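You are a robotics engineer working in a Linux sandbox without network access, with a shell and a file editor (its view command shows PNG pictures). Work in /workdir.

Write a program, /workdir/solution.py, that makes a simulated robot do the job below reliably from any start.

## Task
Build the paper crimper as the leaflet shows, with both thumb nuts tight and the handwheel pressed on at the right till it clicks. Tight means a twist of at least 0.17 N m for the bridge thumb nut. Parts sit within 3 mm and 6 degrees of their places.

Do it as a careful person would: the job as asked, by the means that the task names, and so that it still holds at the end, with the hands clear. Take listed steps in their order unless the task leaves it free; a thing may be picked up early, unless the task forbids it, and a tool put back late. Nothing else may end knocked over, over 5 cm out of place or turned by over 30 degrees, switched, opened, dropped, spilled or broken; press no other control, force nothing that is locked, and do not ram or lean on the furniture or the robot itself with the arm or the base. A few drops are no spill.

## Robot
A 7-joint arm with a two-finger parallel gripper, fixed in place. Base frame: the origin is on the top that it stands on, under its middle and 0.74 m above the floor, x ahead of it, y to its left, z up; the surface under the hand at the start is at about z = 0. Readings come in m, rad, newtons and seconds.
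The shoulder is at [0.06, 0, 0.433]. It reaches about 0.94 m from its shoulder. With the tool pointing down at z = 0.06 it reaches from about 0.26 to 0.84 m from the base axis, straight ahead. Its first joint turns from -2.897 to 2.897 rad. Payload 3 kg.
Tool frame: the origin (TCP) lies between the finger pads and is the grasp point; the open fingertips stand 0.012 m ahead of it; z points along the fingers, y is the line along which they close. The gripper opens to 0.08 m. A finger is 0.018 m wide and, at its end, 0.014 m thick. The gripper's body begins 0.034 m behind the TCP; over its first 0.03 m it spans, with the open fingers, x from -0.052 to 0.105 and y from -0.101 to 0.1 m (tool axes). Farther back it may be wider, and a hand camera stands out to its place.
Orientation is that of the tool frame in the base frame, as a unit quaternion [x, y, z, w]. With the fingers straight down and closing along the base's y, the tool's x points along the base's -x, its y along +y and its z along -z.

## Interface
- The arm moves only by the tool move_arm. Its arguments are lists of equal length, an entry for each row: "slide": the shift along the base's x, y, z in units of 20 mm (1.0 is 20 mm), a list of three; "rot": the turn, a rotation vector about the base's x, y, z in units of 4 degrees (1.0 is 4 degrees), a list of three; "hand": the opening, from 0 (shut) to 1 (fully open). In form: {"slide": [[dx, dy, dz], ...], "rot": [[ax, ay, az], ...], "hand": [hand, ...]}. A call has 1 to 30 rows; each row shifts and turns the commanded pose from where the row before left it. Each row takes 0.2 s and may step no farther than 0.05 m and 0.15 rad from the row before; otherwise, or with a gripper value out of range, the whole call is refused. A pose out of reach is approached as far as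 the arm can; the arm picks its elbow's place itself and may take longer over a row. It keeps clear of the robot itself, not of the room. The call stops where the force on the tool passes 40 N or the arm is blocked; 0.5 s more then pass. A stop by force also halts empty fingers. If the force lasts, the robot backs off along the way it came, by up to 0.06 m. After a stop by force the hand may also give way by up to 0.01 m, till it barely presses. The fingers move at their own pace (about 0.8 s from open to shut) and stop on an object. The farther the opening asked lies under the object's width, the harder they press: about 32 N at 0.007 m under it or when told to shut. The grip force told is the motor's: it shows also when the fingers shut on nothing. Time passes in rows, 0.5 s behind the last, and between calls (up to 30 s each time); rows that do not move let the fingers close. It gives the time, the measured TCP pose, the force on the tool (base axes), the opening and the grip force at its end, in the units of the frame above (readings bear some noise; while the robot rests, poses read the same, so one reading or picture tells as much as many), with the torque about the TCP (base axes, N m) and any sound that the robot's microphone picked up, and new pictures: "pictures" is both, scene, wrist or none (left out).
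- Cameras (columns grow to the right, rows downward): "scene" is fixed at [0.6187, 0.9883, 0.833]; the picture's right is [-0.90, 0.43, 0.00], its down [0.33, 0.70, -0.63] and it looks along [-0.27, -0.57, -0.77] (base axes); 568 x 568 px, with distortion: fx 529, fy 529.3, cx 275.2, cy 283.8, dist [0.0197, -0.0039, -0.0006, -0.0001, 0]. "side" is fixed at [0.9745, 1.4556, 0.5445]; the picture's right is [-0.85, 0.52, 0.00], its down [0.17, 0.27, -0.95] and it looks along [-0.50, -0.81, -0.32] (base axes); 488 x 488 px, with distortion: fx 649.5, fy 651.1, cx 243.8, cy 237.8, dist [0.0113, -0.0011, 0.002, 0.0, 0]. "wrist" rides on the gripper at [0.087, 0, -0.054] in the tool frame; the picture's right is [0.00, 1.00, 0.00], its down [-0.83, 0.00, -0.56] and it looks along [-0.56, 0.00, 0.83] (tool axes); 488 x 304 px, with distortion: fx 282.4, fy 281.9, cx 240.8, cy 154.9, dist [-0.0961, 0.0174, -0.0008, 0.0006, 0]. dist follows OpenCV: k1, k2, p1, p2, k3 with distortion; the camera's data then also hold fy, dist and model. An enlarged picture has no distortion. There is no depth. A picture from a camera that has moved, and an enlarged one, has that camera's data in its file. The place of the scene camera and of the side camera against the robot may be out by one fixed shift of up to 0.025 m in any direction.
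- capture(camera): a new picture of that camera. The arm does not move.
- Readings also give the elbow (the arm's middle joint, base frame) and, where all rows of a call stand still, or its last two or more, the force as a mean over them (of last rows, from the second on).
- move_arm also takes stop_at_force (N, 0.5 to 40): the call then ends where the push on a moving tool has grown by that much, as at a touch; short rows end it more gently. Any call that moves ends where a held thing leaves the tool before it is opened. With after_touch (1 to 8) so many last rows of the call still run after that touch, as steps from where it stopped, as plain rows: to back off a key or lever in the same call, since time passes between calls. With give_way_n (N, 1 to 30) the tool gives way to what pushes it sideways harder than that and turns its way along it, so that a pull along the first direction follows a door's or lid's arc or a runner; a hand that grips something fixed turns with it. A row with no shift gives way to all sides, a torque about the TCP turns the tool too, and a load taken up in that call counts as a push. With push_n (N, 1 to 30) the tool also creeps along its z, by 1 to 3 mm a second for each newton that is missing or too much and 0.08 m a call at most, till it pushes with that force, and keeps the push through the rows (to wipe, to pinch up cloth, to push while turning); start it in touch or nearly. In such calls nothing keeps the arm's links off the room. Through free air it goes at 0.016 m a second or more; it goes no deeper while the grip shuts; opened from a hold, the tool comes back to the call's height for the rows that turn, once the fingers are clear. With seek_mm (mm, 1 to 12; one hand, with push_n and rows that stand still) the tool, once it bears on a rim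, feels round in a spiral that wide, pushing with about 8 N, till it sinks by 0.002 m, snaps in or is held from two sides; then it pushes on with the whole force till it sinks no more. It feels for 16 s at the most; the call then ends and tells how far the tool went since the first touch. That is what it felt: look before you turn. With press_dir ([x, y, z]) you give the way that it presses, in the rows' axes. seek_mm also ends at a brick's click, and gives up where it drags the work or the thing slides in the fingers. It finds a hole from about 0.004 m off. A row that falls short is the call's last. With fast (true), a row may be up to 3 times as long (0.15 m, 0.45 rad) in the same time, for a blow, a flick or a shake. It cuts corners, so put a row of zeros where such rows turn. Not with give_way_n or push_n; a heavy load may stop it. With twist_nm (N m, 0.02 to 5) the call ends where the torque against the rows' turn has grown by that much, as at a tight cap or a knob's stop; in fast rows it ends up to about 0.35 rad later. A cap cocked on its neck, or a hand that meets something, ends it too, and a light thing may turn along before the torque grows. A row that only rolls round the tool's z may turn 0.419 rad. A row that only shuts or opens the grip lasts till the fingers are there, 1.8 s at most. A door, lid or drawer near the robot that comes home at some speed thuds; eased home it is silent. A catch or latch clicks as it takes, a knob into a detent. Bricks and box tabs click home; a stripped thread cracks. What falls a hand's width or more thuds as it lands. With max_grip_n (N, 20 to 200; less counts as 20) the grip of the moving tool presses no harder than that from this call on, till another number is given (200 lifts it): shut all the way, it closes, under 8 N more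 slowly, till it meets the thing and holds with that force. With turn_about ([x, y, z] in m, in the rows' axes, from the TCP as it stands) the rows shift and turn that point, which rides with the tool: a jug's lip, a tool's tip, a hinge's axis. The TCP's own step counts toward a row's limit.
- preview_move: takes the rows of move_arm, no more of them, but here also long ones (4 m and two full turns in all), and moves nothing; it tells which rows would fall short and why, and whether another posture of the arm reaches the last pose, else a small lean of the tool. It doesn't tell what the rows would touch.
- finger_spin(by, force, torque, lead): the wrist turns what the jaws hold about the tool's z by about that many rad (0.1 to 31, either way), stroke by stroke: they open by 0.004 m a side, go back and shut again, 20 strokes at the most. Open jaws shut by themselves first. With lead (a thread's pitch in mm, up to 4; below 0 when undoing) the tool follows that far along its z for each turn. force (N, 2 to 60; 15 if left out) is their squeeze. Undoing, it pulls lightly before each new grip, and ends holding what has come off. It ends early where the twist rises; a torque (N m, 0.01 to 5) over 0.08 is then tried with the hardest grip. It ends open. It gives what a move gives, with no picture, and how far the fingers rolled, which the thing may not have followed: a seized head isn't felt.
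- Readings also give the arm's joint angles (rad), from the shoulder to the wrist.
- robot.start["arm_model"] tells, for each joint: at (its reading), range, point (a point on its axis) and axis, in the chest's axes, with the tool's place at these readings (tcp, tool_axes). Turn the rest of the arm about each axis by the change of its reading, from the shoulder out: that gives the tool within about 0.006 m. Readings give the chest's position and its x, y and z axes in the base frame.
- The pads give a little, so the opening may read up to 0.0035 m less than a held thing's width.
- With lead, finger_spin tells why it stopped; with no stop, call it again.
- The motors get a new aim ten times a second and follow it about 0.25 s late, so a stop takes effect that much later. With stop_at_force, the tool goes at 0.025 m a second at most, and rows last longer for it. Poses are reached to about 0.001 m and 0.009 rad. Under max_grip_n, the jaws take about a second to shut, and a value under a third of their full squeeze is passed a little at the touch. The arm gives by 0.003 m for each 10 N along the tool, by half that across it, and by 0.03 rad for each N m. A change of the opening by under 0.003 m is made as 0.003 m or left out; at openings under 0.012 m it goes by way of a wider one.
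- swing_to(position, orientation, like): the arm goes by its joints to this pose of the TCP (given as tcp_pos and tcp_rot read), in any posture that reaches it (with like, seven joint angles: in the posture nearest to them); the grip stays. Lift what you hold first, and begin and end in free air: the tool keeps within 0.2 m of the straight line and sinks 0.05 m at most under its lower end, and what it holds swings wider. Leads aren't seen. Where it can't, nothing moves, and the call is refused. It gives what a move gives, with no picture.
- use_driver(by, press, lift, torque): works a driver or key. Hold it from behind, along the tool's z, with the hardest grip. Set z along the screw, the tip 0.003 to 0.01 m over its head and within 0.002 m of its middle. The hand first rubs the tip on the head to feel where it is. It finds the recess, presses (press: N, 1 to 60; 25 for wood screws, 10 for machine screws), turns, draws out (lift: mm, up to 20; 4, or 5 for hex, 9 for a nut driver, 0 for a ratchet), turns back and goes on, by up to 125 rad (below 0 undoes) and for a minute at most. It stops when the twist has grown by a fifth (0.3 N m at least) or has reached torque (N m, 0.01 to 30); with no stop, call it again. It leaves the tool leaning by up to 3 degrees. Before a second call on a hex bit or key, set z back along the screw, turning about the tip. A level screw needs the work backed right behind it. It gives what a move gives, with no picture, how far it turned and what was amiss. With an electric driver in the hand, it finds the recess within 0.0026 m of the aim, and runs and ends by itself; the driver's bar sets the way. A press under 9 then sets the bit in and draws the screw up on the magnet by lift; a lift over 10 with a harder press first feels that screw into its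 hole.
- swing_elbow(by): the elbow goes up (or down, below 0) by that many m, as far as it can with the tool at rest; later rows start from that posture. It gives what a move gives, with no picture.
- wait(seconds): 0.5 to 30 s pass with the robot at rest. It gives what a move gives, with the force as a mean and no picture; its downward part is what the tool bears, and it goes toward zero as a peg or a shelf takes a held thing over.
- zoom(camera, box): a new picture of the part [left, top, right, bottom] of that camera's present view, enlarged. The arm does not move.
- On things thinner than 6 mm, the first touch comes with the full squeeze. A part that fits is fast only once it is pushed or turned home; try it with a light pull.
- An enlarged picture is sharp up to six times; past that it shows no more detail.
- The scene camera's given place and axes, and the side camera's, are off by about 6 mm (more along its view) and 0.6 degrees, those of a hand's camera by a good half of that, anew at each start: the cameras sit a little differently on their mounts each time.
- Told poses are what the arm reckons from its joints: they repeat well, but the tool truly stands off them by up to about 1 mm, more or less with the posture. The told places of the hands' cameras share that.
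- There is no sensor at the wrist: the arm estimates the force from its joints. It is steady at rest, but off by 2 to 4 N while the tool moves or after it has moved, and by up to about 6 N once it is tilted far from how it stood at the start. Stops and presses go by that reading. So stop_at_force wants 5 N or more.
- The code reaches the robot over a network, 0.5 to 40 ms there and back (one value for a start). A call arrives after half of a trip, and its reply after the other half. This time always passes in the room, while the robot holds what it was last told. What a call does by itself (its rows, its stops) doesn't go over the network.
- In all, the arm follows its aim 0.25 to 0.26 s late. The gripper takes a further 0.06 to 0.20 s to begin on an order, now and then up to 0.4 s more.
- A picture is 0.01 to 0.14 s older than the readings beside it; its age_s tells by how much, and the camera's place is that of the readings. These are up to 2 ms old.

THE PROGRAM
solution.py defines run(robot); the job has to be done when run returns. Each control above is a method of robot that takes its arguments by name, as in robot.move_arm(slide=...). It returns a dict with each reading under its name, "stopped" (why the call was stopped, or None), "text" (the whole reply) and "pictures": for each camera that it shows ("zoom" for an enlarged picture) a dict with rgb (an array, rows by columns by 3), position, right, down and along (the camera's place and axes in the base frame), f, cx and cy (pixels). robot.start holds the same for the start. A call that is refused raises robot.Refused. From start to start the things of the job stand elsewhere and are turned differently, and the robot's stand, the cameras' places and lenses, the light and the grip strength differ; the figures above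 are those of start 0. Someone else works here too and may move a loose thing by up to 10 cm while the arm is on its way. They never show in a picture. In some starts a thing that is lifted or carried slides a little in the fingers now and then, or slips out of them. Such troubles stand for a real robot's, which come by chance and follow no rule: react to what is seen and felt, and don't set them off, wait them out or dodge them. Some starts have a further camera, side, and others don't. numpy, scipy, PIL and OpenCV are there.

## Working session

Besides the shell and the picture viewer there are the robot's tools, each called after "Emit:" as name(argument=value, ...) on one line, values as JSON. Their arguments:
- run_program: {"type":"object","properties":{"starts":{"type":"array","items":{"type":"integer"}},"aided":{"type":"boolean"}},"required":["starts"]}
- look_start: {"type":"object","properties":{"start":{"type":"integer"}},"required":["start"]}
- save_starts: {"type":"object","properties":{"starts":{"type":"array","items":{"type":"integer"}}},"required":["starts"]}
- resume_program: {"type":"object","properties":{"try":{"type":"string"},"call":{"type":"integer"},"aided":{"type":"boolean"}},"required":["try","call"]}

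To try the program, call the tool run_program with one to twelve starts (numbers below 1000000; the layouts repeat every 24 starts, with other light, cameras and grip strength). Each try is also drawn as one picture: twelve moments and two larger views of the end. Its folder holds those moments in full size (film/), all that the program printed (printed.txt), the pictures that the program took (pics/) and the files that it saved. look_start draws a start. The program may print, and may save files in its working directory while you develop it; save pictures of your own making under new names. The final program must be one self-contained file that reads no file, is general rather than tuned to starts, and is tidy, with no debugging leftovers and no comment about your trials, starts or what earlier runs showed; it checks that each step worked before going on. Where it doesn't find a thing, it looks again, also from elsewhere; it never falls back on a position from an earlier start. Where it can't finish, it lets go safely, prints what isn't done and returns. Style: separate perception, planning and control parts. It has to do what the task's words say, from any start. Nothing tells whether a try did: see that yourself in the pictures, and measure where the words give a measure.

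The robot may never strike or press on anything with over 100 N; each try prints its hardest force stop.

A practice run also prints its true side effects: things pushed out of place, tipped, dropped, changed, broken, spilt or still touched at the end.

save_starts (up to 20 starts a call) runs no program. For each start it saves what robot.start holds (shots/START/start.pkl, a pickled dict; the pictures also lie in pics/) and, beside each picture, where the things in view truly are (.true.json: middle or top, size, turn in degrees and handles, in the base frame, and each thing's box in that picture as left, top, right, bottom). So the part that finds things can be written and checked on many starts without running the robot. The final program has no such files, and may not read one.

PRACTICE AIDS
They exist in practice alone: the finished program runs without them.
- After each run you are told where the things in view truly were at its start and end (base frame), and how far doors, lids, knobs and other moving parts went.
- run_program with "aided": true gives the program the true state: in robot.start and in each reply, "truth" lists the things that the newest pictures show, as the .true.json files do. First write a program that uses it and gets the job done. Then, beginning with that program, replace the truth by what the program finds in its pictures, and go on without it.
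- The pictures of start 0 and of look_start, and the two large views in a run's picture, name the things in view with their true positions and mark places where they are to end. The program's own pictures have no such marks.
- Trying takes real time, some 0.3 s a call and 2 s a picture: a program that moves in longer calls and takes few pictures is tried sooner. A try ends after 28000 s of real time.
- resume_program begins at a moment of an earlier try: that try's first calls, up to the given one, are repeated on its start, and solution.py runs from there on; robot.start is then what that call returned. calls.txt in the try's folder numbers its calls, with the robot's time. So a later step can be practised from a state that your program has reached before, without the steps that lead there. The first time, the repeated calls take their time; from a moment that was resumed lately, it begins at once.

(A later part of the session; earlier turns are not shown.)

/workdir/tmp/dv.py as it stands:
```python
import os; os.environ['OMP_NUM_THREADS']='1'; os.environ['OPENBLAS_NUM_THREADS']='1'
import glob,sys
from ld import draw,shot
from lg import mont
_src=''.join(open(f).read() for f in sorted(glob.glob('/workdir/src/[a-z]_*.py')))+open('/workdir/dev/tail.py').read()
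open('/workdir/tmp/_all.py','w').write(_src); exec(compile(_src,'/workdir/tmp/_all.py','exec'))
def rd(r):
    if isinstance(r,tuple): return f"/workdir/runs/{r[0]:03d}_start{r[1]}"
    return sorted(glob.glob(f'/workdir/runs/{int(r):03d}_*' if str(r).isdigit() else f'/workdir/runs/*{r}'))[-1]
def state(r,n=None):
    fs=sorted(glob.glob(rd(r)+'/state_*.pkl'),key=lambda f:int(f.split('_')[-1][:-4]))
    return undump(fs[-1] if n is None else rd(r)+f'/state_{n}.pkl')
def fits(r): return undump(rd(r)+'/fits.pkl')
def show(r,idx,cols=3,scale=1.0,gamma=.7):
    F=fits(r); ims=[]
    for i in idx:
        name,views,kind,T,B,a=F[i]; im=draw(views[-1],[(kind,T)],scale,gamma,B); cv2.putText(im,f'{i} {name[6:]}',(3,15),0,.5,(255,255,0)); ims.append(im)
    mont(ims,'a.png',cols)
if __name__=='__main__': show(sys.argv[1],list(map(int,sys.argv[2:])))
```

```bash
cd /workdir; grep -v "preview_move\|cannot go" runs/049_start9/dev.txt | cut -c1-170 | sed -n '4,42p'
```

```text
  #4 [0] loose roller q0.77 (s0.67 c0.96 v1.00 e143) d-0.9 0.9 -3.9 0.1 0.0 -0.2 at [168.5 -26.6  19.8] up[0. 0. 1.]
  #4 [1] loose roller q0.72 (s0.62 c0.92 v1.00 e128) d-0.2 -0.1 -0.9 -3.8 1.4 0.8 at [168.6 -42.8  19.8] up[-0. -0.  1.]
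  #4 [2] loose roller q0.72 (s0.62 c0.92 v1.00 e129) d-0.0 -0.3 0.0 -0.0 -0.0 0.1 at [168.6 -42.8  19.8] up[-0. -0.  1.]
  #4 ID0 silver drive roller q0.77 up[0. 0. 1.] hd90 
#4 rake
  #28 [3] loose roller q0.75 (s0.65 c0.96 v1.00 e272) d1.0 -0.6 3.8 -0.2 0.0 -0.0 at [169.5 -27.2  23.6] up[-0.  0.  1.]
  #28 [4] loose roller q0.69 (s0.59 c0.92 v1.00 e244) d-0.0 0.1 0.0 0.1 -0.0 0.0 at [169.6 -43.2  23.7] up[ 0. -0.  1.]
  #45 [5] loose roller q0.73 (s0.69 c0.84 v1.00 e246) d-0.3 0.3 -0.9 0.1 1.3 -0.0 at [169.2 -26.9  22.8] up[0. 0. 1.]
  #45 [6] loose roller q0.65 (s0.61 c0.82 v0.98 e217) d0.0 0.1 0.0 -0.0 0.4 0.1 at [169.3 -42.9  22.8] up[-0. -0.  1.]
#50 raked True [ 0.216 -0.028  0.08 ]
#50 t134 survey 
  #61 [7] loose roller q0.68 (s0.47 c1.00 v1.00 e108) d-3.1 -1.5 -0.9 1.1 1.5 1.1 at [268.6 -27.2  19.7] up[0. 0. 1.]
  #61 [8] loose roller q0.75 (s0.59 c1.00 v1.00 e121) d0.4 -0.1 -0.6 1.4 0.8 2.7 at [268.6 -27.6  17.3] up[-0. -0.  1.]
  #61 [9] loose roller q0.65 (s0.45 c0.97 v1.00 e103) d-0.0 0.5 2.4 0.2 1.9 -0.1 at [268.5 -43.1  19.7] up[-0. -0.  1.]
  #61 ID1 silver drive roller q0.75 up[-0. -0.  1.] hd90 
  #65 [10] loose roller q0.68 (s0.47 c0.99 v1.00 e204) d0.3 0.5 2.4 0.2 1.9 0.1 at [268.8 -27.1  19.7] up[ 0. -0.  1.]
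  #65 [11] loose roller q0.63 (s0.42 c0.97 v1.00 e178) d-0.0 0.1 0.0 0.1 -0.0 -0.0 at [268.8 -43.   19.7] up[-0.  0.  1.]
  #70 [12] loose roller q0.77 (s0.62 c1.00 v1.00 e243) d-0.1 -0.4 -2.3 -0.4 -6.4 -0.0 at [268.7 -27.6  17.4] up[-0.  -0.1  1. ]
  #70 [13] loose roller q0.63 (s0.42 c0.97 v1.00 e178) d-0.0 0.6 2.2 0.4 6.4 -0.1 at [268.7 -43.   19.6] up[-0.  0.  1.]
  #75 [14] loose roller q0.71 (s0.52 c1.00 v1.00 e225) d-0.0 0.4 2.2 0.4 6.4 0.0 at [268.7 -27.2  19.7] up[ 0. -0.  1.]
  #75 [15] loose roller q0.66 (s0.48 c0.97 v1.00 e202) d-0.0 0.1 0.0 0.0 0.0 -0.0 at [268.7 -43.1  19.7] up[-0.  0.  1.]
Setback: the silver drive roller can't be made out well enough.
#75 t185 do ===== 0 silver drive roller
  calib wrist [-1.35 -0.94 -1.61  0.21  0.21 -0.  ] scene [ -2.4  11.1 -13.5   0.3  -0.2   0.3] frame [ 242.1 -255.1   64.8] -167.0
  #78 [16] loose roller q0.69 (s0.48 c1.00 v1.00 e110) d-0.2 0.2 0.1 -0.0 0.0 -0.2 at [268.5 -27.   19.7] up[0. 0. 1.]
  #78 [17] loose roller q0.65 (s0.45 c0.97 v1.00 e103) d-0.0 0.2 0.0 0.0 -0.0 -0.0 at [268.4 -42.8  19.7] up[-0. -0.  1.]
  #78 ID2 silver drive roller q0.69 up[0. 0. 1.] hd90 
  #82 [18] loose roller q0.72 (s0.54 c1.00 v1.00 e221) d-0.0 -0.0 -0.1 0.0 -0.0 0.1 at [268.5 -27.   19.7] up[0. 0. 1.]
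  #82 [19] loose roller q0.67 (s0.49 c0.97 v1.00 e207) d-0.0 0.1 -0.0 0.1 0.0 -0.0 at [268.5 -42.9  19.6] up[-0. -0.  1.]
#82 t198 take silver drive roller p30 r0 w28 [-0.  4.] c4.1
#88 t208 put_down 
  #89 [20] held roller q0.72 (s0.60 c1.00 v0.64 e81) d-0.2 -0.2 -0.1 0.1 -0.7 0.2
  #93 [21] held roller q0.73 (s0.61 c0.99 v0.69 e87) d-0.3 0.4 -0.0 0.0 -1.3 0.3
  #99 [22] loose roller q0.74 (s0.57 c1.00 v1.00 e123) d0.4 0.6 -0.0 -0.0 0.0 0.2 at [ 260.5 -441.2   19.7] up[0. 0. 1.]
  #99 [23] loose roller q0.68 (s0.53 c0.98 v1.00 e123) d-0.1 0.0 0.0 0.0 0.0 0.1 at [ 274.2 -449.1   19.7] up[-0. -0.  1.]
  #99 ID3 silver drive roller q0.74 up[0. 0. 1.] hd150 
  #103 [24] loose roller q0.69 (s0.51 c0.98 v1.00 e208) d0.1 0.3 0.0 -0.0 -0.0 0.1 at [ 260.5 -440.9   19.7] up[-0.  0.  1.]
  #103 [25] loose roller q0.63 (s0.48 c0.96 v1.00 e209) d-0.2 0.1 -0.0 0.1 0.1 0.1 at [ 274.2 -448.8   19.7] up[-0.  0.  1.]
#103 t229 take silver drive roller p-0 r-0 w28 [-10.   6.] c1.2
```

```bash
cd /workdir; ls; cp -r src bak/src7; wc -l src/*; cat build.sh; cat dev/hard.py; cat dev/tail.py
```

```text
__pycache__
bak
build.sh
dev
dt
pics
runs
shots
solution.py
src
start0
tmp
   176 src/a_geometry.py
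   397 src/b_models.py
   306 src/c_vision.py
   348 src/d_search.py
   211 src/e_world.py
   560 src/f_planning.py
   160 src/g_control.py
   227 src/h_scout.py
   331 src/i_job.py
  2716 total
#!/bin/bash
# build.sh [dev [extra.py]]
cd /workdir; cat src/[a-z]_*.py > solution.py
if [ "$1" = dev ]; then cat dev/tail.py >> solution.py; [ -n "$2" ] && cat "$2" >> solution.py; fi
python -m py_compile solution.py && wc -l solution.py
TR={12:(0,472,97),14:(285,296,46),17:(6,477,91),19:(-21,434,87),21:(457,33,3),9:(-35,-367,94),18:None}
def DEV(robot):
    best = None
    for k, n in ((12, 101), (14, 371), (17, 225), (21, 158), (19, 101), (18, 375), (9, 0)):
        b, _, a = undump(f'/workdir/runs/041_start{k}/state_{n}.pkl' if n else '/workdir/dev/s35.pkl')
        d = np.linalg.norm(b.arm.tool[:3, 3] - robot.start['tcp_pos'])
        if best is None or d < best[0]: best = d, k, b
    d, k, b = best; b.arm.read(robot.start); W = b.world; print('case', k, d)
    t = TR[k]; W.strikes = []
    W.leaflet = Thing(LEAFLET, pose((t[0]*MM, t[1]*MM, 0)) @ turned(UP, t[2]), doubt=4*MM) if t else Thing(LEAFLET, W.leaflet, doubt=0.018)
    globals()['ATTEMPTS'] = 3
    persist(b.do, STEPS[W.done]); print('done')
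_rake = Builder.rake
def _r(self, *a):
    print(f'#{SPY[0].n} rake'); r = _rake(self, *a); print(f'#{SPY[0].n} raked', r, np.round(self.arm.tool[:3, 3], 3)); return r
Builder.rake = _r
_cgo = Pilot.can_go_on
def _c(self, *p):
    r = _cgo(self, *p)
    if not r: print(f"  #{SPY[0].n} cannot go on", desc(p[0]), np.round(p[0][:3, 3], 3), self.planner.has_room(self.arm.joints, p), SPY[0].log[-1][2]['text'][:300] if SPY[0].log[-1][0] == 'preview_move' else '')
    return r
Pilot.can_go_on = _c


# ---------------- DEV ONLY ----------------
import pickle, time, sys, os, traceback
KN = {k.name: k for k in PART_KINDS + [FRAME, MAT, LEAFLET]}; LEAFLET_BODY = LEAFLET.shape
class _Pick(pickle.Pickler):
    def persistent_id(s, o):
        if isinstance(o, Kind): return ('k', o.name) if KN[o.name] is o else ('a', next(n for n in range(12) if assembly(n) is o))
        if isinstance(o, Step): return ('s', STEPS.index(o))
        if isinstance(o, Spy): return ('r', 0)
        if isinstance(o, type) and o.__name__ in globals() and globals()[o.__name__] is o: return ('c', o.__name__)
        if isinstance(o, Body):
            for n, k in KN.items():
                if k.shape is o: return ('b', n)
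            for n, v in globals().items():
                if v is o: return ('c', n)
            return ('as', next(n for n in range(12) if assembly(n).shape is o))
    def reducer_override(s, o):
        if isinstance(o, View): return View, (o.rgb, o.camera, o.focal, o.centre, o.mat_colour)
        return NotImplemented
class _Unpick(pickle.Unpickler):
    def persistent_load(s, p):
        return {'k': lambda n: KN[n], 's': lambda i: STEPS[i], 'r': lambda _: SPY[0], 'c': lambda n: globals()[n], 'b': lambda n: KN[n].shape, 'a': assembly, 'as': lambda n: assembly(n).shape}[p[0]](p[1])
def dump(o, f):
    with open(f, 'wb') as h: _Pick(h).dump(o)
def undump(f):
    with open(f, 'rb') as h: return _Unpick(h).load()
SPY = [None]; SW = []; FITS = []
class Spy:
    def __init__(s, r): s.r = r; s.start = r.start; s.Refused = r.Refused; s.n = 0; s.log = []; s.truth = r.start.get('truth'); s.t = 0; s.q = np.array(r.start['joint angles'])
    def __getattr__(s, name):
        def call(**kw):
            s.n += 1
            try: o = getattr(s.r, name)(**kw)
            except s.Refused as e:
                print(f'  #{s.n} REFUSED {name} {e}'); s.log.append((name, kw, str(e))); raise
            s.log.append((name, kw, {k: v for k, v in o.items() if k != 'pictures'}))
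            if o.get('truth'): s.truth = o['truth']
            if name == 'swing_to': SW.append((round(o['time_s'] - s.t, 1), round(np.abs(np.array(o['joint angles']) - s.q).max(), 2), round(np.abs(np.array(o['joint angles']) - kw['like']).max(), 2)))
            s.t = o.get('time_s', s.t); s.q = np.array(o.get('joint angles', s.q))
            extra = [l for l in o['text'].split('\n') if not any(l.strip().startswith(k) for k in ('time_s', 'tcp_', 'ft_', 'gripper_w', 'grasp_f', 'joint', 'elbow', 'chest', 'mean force', 'every row', 'hardest', 'stops so far', 'joints allow', 'stopped'))]
            if name not in ('zoom', 'capture') and (extra or o['stopped']):
                print(f"  #{s.n} {name} {({k: v for k, v in kw.items() if k not in ('slide', 'rot', 'hand', 'pictures', 'position', 'like', 'orientation')})} z{o.get('tcp_pos', [0]*3)[2]} f{o.get('ft_force')} w{o.get('gripper_width')} {('tz%s q7 %s' % (o['ft_torque'][2], o['joint angles'][6])) if 'twist_nm' in kw else ''} {str(o['stopped']).replace('stopped in ', '')[:42]} {' '.join(extra)[:300]}")
            return o
        return call
def _wrap_fit(name):
    f = globals()[name]
    def g(*a, **k):
        t0 = time.time(); r = f(*a, **k)
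        views = a[0] if isinstance(a[0], list) else [a[0]]
        kind = a[1].kind if name == 'refit_seated' else a[1]
        ref = a[2] @ a[1].seat if name == 'refit_seated' else a[2] @ a[3] if name == 'refit_held' else a[2]
        axes = a[2] if name in ('refit_held', 'refit_seated') else np.eye(4)
        d = difference(ref, r.pose); d[:3] = carry(r.pose, kind.shape.middle) - carry(ref, kind.shape.middle)
        d = np.r_[d[:3] @ axes[:3, :3] * 1e3, np.degrees(d[3:] @ axes[:3, :3])]
        print(f"  #{SPY[0].n} [{len(FITS)}] {name[6:]} {kind.name.split()[-1]} q{r.quality:.2f} (s{r.support:.2f} c{r.colour:.2f} v{r.seen:.2f} e{r.explained:.0f}) d{' '.join(f'{x:.1f}' for x in d)}" + (f" at {np.round(carry(r.pose, kind.shape.middle) * 1e3, 1)}" + f" up{np.round(r.pose[2, :3], 1)}" if name == 'refit_loose' else ''))
        blockers = [x for x in a if isinstance(x, list) and x and isinstance(x[0], tuple)]
        FITS.append((name, views, kind, r.pose, blockers[0] if blockers else [], a))
        return r
    globals()[name] = g
IDS = []
_identify = identify
def identify(*a):
    r = _identify(*a); kind = a[1]; m = carry(r.pose, kind.shape.middle); tr = ''
    if SPY[0].truth:
        ts = [t for t in SPY[0].truth if kind.name.split()[-1] in t['name'].split()[-1] and kind.name.split()[-2:][0] in t['name']]
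        if ts:
            t = min(ts, key=lambda t: np.linalg.norm(m - t['centre'])); tr = f"truth off {np.round((m - t['centre']) * 1e3)} tilt {t.get('tilt')} yaw {t.get('yaw')}"
    print(f"  #{SPY[0].n} ID{len(IDS)} {kind.name} q{r.quality:.2f} up{np.round(r.pose[2, :3], 1)} hd{heading(r.pose[:3, 0]):.0f} {tr}")
    IDS.append((a, r.pose, SPY[0].truth)); return r
def calib_report(b):
    sc = [1e3] * 3 + [57.3] * 3
    print('  calib wrist', np.round(difference(np.eye(4), b.eyes.corrections['wrist']) * sc, 2), 'scene', np.round(difference(np.eye(4), b.eyes.corrections['scene']) * sc, 1), 'frame', np.round(b.world.frame.middle * 1e3, 1), round(heading(b.world.frame.pose[:3, 0]), 1))
for _n in ('refit_frame', 'refit_loose', 'refit_held', 'refit_seated'): _wrap_fit(_n)
def _wrap_method(name, show=lambda *a: ''):
    cls = Builder if hasattr(Builder, name) else Scout
    f = getattr(cls, name)
    def g(self, *a, **k):
        print(f"#{SPY[0].n} t{SPY[0].t:.0f} {name} {show(self, *a)}")
        if name == 'do' and a[0] is STEPS[0]: calib_report(self.scout)
        if name in ('do', 'tighten', 'enter'): dump((self, name, a), f'state_{SPY[0].n}.pkl')
        try: return f(self, *a, **k)
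        except Setback: raise
        except Exception:
            if name in ('do', 'prepare', 'finish'): print(' ' + traceback.format_exc().replace('\n', '\n '))
            raise
    setattr(cls, name, g)
def desc(T): return f"p{np.degrees(np.arcsin(T[2,0])):.0f} r{np.degrees(np.arcsin(T[2,1])):.0f}"
_wrap_method('do', lambda s, st: f'===== {STEPS.index(st)} {st.kind.name}')
_wrap_method('take', lambda s, th, p, *r: f"{th.kind.name} {desc(p.tool)} w{p.width*1e3:.0f} {np.round(carry(p.in_hand, np.array(th.kind.waist) * MM)[::2] * 1e3)} c{p.cost:.1f}")
for _n in ('put_down', 'survey', 'confirm_frame', 'tighten', 'enter', 'prepare', 'finish'): _wrap_method(_n)
_run = run
def run(robot):
    SPY[0] = Spy(robot); t0 = time.time(); out = sys.stdout; sys.stdout = open('dev.txt', 'w', buffering=1)
    try: DEV(SPY[0])
    except BaseException as e: print(' ' + traceback.format_exc().replace('\n', '\n ')); print('EXC', repr(e))
    print('calls', SPY[0].n, 'sim', SPY[0].t, 'cpu', round(time.process_time()), 'wall', round(time.time() - t0))
    sys.stdout.close(); sys.stdout = out
    print(''.join(l[:150] for l in open('dev.txt') if l[0] not in ' #')[-900:])
    pickle.dump(SW, open('sw.pkl', 'wb')); dump(FITS, 'fits.pkl'); dump(IDS, 'ids.pkl'); pickle.dump(SPY[0].log, open('log.pkl', 'wb'))
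def DEV(robot): _run(robot)
def resumed(robot, path):
    b, name, a = undump(path); b.arm.read(robot.start); print('resumed', name); return b, name, a
```

```bash
cd /workdir; cat src/i_job.py
```

```text
# ================================================================================================
# The job
# ================================================================================================

ATTEMPTS = 12
NUT_TWIST = 0.3           # N m: well over what is asked for, as the arm feels a twist roughly
NUT_PROOFS = (0.3, 0.25, 0.2)     # a weak grip slips on the nut before it reaches the first
WHEEL_PUSH = 22           # N at the most


class Builder:
    """Does the leaflet's steps, looking before and after each move that matters."""

    def __init__(self, robot):
        self.arm, self.world = Arm(robot), World()
        self.planner = Planner(robot.start, self.world)
        self.pilot = Pilot(self.arm, self.world, self.planner)
        self.scout = Scout(robot, self.pilot)
        self.offered = False      # whether the present step's part may be in its seat

    # -- Taking parts up and putting them down -----------------------------------------------------

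    def approach(self, thing, view, plan):
        """Goes to the stand-off of one of the picks that plan gives. Gives that pick, or None."""
        kind = thing.kind
        for _ in range(3):
            pick = next((pick for pick in plan(thing) if self.pilot.try_travel(pick.stand_off)
                         and self.pilot.can_go_on(pick.tool, *pick.way_out)), None)
            if pick is None:
                return None
            planned = straightened(kind, thing.pose)
            self.scout.review(thing, view)
            change = kind.nearest(straightened(kind, thing.pose), planned) @ inverse(planned)
            distance, angle = apart(pick.tool, change @ pick.tool)
            if distance < 2 * MM and angle < 3:
                return replace(pick, tool=change @ pick.tool)
        raise Setback(f"the {kind.name} can't be made out well enough")

    def take(self, thing, pick):
        """From the stand-off: closes in, grips and lifts."""
        arm, kind = self.arm, thing.kind
        arm.grip(pick.opening)
        arrived = (arm.glide(pick.tool @ pose((0, 0, -0.035)), stop_at_force=15)
                   and arm.glide(pick.tool, step=5 * MM, stop_at_force=9))
        if arrived:
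            arm.settle(pick.tool)
            arm.grip(0)
        if not (arrived and pick.width - 4.5 * MM < arm.opening < pick.opening - PLAY + 1.5 * MM):
            self.planner.failures.append(pick.tool)
            self.world.stray = thing.middle
            self.world.strikes += [thing] * (arm.opening < 3 * MM)
            arm.grip(max(arm.opening + PLAY, pick.opening))
            arm.glide(pick.stand_off)
            raise Setback(f"the jaws didn't get round the {kind.name}")
        self.world.loose.remove(thing)
        self.pilot.held, self.pilot.width = Thing(kind, pick.in_hand), pick.width
        self.pilot.check(arm.glide(*pick.way_out, step=6 * MM))

    def let_go(self):
        self.arm.grip(self.pilot.width + PLAY)
        self.pilot.held = None

    def put_down(self):
        """Sets the held part on a bare place of the mat, if it can so that it is gripped better."""
        arm, held, width = self.arm, self.pilot.held, self.pilot.width
        self.scout.measure_held()
        here = Thing(held.kind, arm.tool @ held.pose)
        for release, rest in self.planner.ways_to_put_down(here, held.pose, width):
            tool = release @ inverse(held.pose)
            if self.pilot.try_travel(shifted(tool, UP * 0.03)):
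                break
        else:
            self.pilot.rise()
            raise Setback(f"there is no place for the {held.kind.name}")
        self.scout.measure_held()
        height = held.kind.foot(tool @ held.pose) - held.kind.foot(release)
        arm.glide(shifted(tool, -UP * (height + 0.7 * MM)), step=2 * MM, stop_at_force=7)
        self.pilot.check()
        self.pilot.width = max(width, arm.opening)
        self.let_go()
        self.offered = False
        self.world.loose.append(Thing(held.kind, rest, 2.0, 3 * MM))
        self.pilot.retreat()

    def move_away(self, thing, view, plan):
        """Takes a part by one of the picks that plan gives, and puts it down elsewhere."""
        pick = self.approach(thing, view, plan)
        if pick is not None:
            self.take(thing, pick)
            self.put_down()
        return pick is not None

    def clear_away(self, thing):
        """Moves a part that is in the way, unless a close look is needed first or it can't be."""
        was_doubtful, view = thing.doubt, self.scout.inspect(thing)
        return view is None or was_doubtful or self.move_away(thing, view, self.planner.staging_picks)

    def rake(self, thing, view):
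        """Pushes a part into the open with the shut fingers. Tells whether there was a way to."""
        arm, pick = self.arm, self.approach(thing, view, self.planner.rakings)
        if pick is None:
            return False
        self.world.stray = thing.middle
        self.planner.failures.append(pick.tool)
        arm.grip(0)
        arm.glide(pick.tool, step=3 * MM, stop_at_force=8)
        arm.glide(shifted(arm.tool, pick.leaving[-1]), step=2 * MM, give_way_n=8)
        self.pilot.retreat()
        arm.grip(FULL_OPENING)
        return True

    def free(self, thing, view, step):
        """Does something for a part that can't be gripped where it is. Tells whether it could."""
        other = self.planner.hindrance(thing, step)
        return (other is not None and self.clear_away(other)
                or self.move_away(thing, view, self.planner.freeing_picks)
                or self.rake(thing, view))

    def fetch(self, step):
        """Gets the step's part into the jaws, with a grip that lets it go into its seat."""
        planner = self.planner
        for _ in range(6):
            thing, view = self.scout.locate(step.kind)
            pick = self.approach(thing, view, lambda part: planner.useful_picks(part, step))
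            if pick is not None:
                self.take(thing, pick)
                if planner.seating(step, pick.in_hand, pick.width, least=0.5 * MM) is not None:
                    return
                self.put_down()
            elif not self.free(thing, view, step):
                break
        self.world.strikes += [thing, thing]
        planner.failures.clear()
        raise Setback(f"the {step.kind.name} can't be gripped")

    # -- Setting parts in ------------------------------------------------------------------------

    def aim(self, station):
        """The tool pose that puts the held part at this pose in the frame."""
        return self.world.frame.pose @ station @ inverse(self.pilot.held.pose)

    def stations(self, step, in_hand):
        """The way into its seat of a part that is held so."""
        seat = self.planner.seating(step, in_hand, self.pilot.width, self.arm.joints)
        if seat is None:
            raise Setback(f"the {step.kind.name} needs another grip")
        return step.stations(seat)

    def check_grip(self, step):
        """Looks at the held part, and makes sure that the grip still does for its seat."""
        held, before = self.pilot.held, self.pilot.held.pose
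        if not self.scout.measure_held():
            raise Setback(f"the {held.kind.name} can't be made out in the jaws")
        distance, angle = apart(before, held.pose)
        if distance > 1.5 * MM or angle > 2:
            self.stations(step, held.pose)

    def line_up(self, step, station):
        """Brings the held part to a pose in the frame, by sight."""
        for _ in range(4):
            self.check_grip(step)
            self.scout.measure_frame()
            distance, angle = apart(self.aim(station), self.arm.tool)
            self.pilot.check(self.arm.settle(self.aim(station)))
            if distance < 1.5 * MM and angle < 1.5:
                return
        raise Setback(f"the {step.kind.name} doesn't keep still in the jaws")

    def bring(self, step):
        """Takes the held part to the first halt on its way. Gives the stations of that way."""
        for last_try in (False, True):
            stations = self.stations(step, self.pilot.held.pose)
            self.pilot.travel(self.aim(stations[0]))
            if self.scout.measure_frame() or last_try:
                return stations
            self.scout.confirm_frame()

    def set_in(self, step):
        """Brings the held part over the frame and feels it into its place."""
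        arm = self.arm
        *halts, end = self.bring(step)
        self.check_grip(step)
        way_out = [self.aim(halt) for halt in halts[::-1]]
        try:
            self.offered = True
            self.pilot.check(arm.glide(*way_out[::-1], stop_at_force=20))
            for _ in range(2):
                self.line_up(step, halts[-1])
                if self.enter(step, end):
                    return
                self.pilot.check(arm.glide(self.aim(halts[-1]), step=4 * MM))
            raise Setback(f"the {step.kind.name} jams")
        except Setback:
            arm.glide(*[tool for tool in way_out if tool[2, 3] > arm.tool[2, 3] - 5 * MM], stop_at_force=30)
            raise

    def enter(self, step, end):
        """Slides the held part along the last of its way. Tells whether it got there."""
        arm, goal = self.arm, self.aim(end)
        inward = -self.world.frame.pose[:3, :3] @ step.outward
        leeway = 5 * MM if step.kind is WHEEL else 1.8 * MM
        arm.heard = ""
        arm.glide(goal, step=1.6 * MM, stop_at_force=8 if step.kind is NUT else 14)
        self.pilot.check()
        if difference(arm.tool, goal)[:3] @ inward > leeway:
            arm.seek(inward)
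            self.pilot.check()
        there = difference(arm.tool, goal)[:3] @ inward < leeway and apart(arm.tool, goal)[0] < 9 * MM
        return there and (step.kind is not WHEEL or self.press_on(inward))

    def press_on(self, inward):
        """Presses the held wheel a little harder each time. Tells whether it clicked."""
        arm = self.arm
        start, pushed = arm.tool[:3, 3], 0.0
        while "snap" not in arm.heard and pushed < 0.02 and -arm.force @ inward < WHEEL_PUSH:
            pushed += 1.4 * MM
            if not arm.push(inward * 1.4 * MM):
                break
        else:
            arm.push(inward * ((arm.tool[:3, 3] - start) @ inward - pushed))
        return "snap" in arm.heard

    def start_thread(self, step):
        """Gives the held nut its first turn, about its stud."""
        stud = self.world.frame.pose @ step.seat
        turns = [pose(-UP * THREAD_PITCH * angle / (2 * np.pi), -UP * angle)
                 for angle in np.linspace(0, FIRST_TURN, 28)[1:]]
        self.arm.follow([stud @ turn @ inverse(stud) @ self.arm.tool for turn in turns],
                        twist_nm=1.5 * NUT_TWIST)

    def withdraw(self, step):
        """Lets go, and takes the hand back along the step's way."""
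        self.let_go()
        way = (step.way[::-1] - step.outward * step.short) @ self.world.frame.pose[:3, :3].T * MM
        self.pilot.check(self.arm.glide(*[shifted(self.arm.tool, shift) for shift in way]))

    def install(self, step):
        """Sets the held part in and lets it go. Where that fails, puts it down to grip it anew."""
        try:
            self.set_in(step)
        except Setback:
            if self.pilot.held is not None:
                self.put_down()
            raise
        if step.kind is NUT:
            self.start_thread(step)
        self.withdraw(step)

    # -- Tightening a nut --------------------------------------------------------------------------

    def turn_down(self, angle):
        """Turns a nut by this angle at the most. Tells whether it then withstands a twist."""
        for _ in range(3):
            if self.arm.spin(angle / 3, NUT_TWIST):
                break
        return any(self.arm.spin(1.0, twist) for twist in NUT_PROOFS)

    def tighten(self, step, gap):
        """Screws down a nut that stands this far above its seat, and proves its twist."""
        arm = self.arm
        deep_grip = pose((0, 0, FINGERTIP + 2.3 * MM)) @ POINTING_DOWN
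        self.pilot.width = NUT.widths[1] * MM
        self.let_go()
        nut = shifted(self.stations(step, deep_grip)[-1], UP * (gap - step.short * MM))
        grip = self.world.frame.pose @ nut @ inverse(deep_grip)
        self.pilot.travel(shifted(grip, UP * 0.035))
        try:
            self.pilot.check(arm.glide(grip, step=5 * MM, stop_at_force=9) and arm.settle(grip))
            proven = self.turn_down(2 * np.pi * (gap + 1.2 * MM) / THREAD_PITCH)
        finally:
            self.withdraw(step)
        if not proven or self.scout.seat_gap(step) > 2 * MM:
            raise Setback("the thumb nut isn't tight")

    # -- The whole -------------------------------------------------------------------------------

    def seat_gap(self, step):
        """How far the step's part is from its seat. The wheel is home once it has clicked."""
        if step.kind is WHEEL and "snap" in self.arm.heard:
            return 0.0
        return self.scout.seat_gap(step)

    def do(self, step):
        """One attempt at a step, from whatever the attempt before it has left."""
        if self.pilot.held is not None:
            self.put_down()
        gap = self.seat_gap(step) if self.offered else np.inf
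        if gap == np.inf:
            self.offered = False
            self.fetch(step)
            self.install(step)
            gap = self.seat_gap(step)
        if gap == np.inf:
            self.offered, self.world.stray = False, self.world.frame.middle
            raise Setback(f"the {step.kind.name} isn't in its seat")
        if step.kind is NUT:
            self.tighten(step, gap)
        self.offered, self.arm.heard = False, ""
        self.world.note_step_done()

    def build(self):
        persist(self.scout.prepare)
        for step in STEPS:
            persist(self.do, step)

    def finish(self):
        """Leaves the hand empty and clear of the work."""
        if self.pilot.held is not None:
            self.put_down()
        if self.world.mat is not None:
            self.scout.park()


def persist(action, *arguments):
    """Tries an action again after any setback, and gives up after the last attempt."""
    for _ in range(ATTEMPTS):
        try:
            return action(*arguments)
        except Exception as setback:
            print(f"Setback: {setback}.")
    raise Setback("too many setbacks")


def run(robot):
    builder = Builder(robot)
    with suppress(Setback):
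        builder.build()
    with suppress(Setback):
        persist(builder.finish)
    left = [step.kind.name for step in STEPS[builder.world.done:]]
    print(f"Not done: {', '.join(left)}." if left else "The paper crimper is built.")
```

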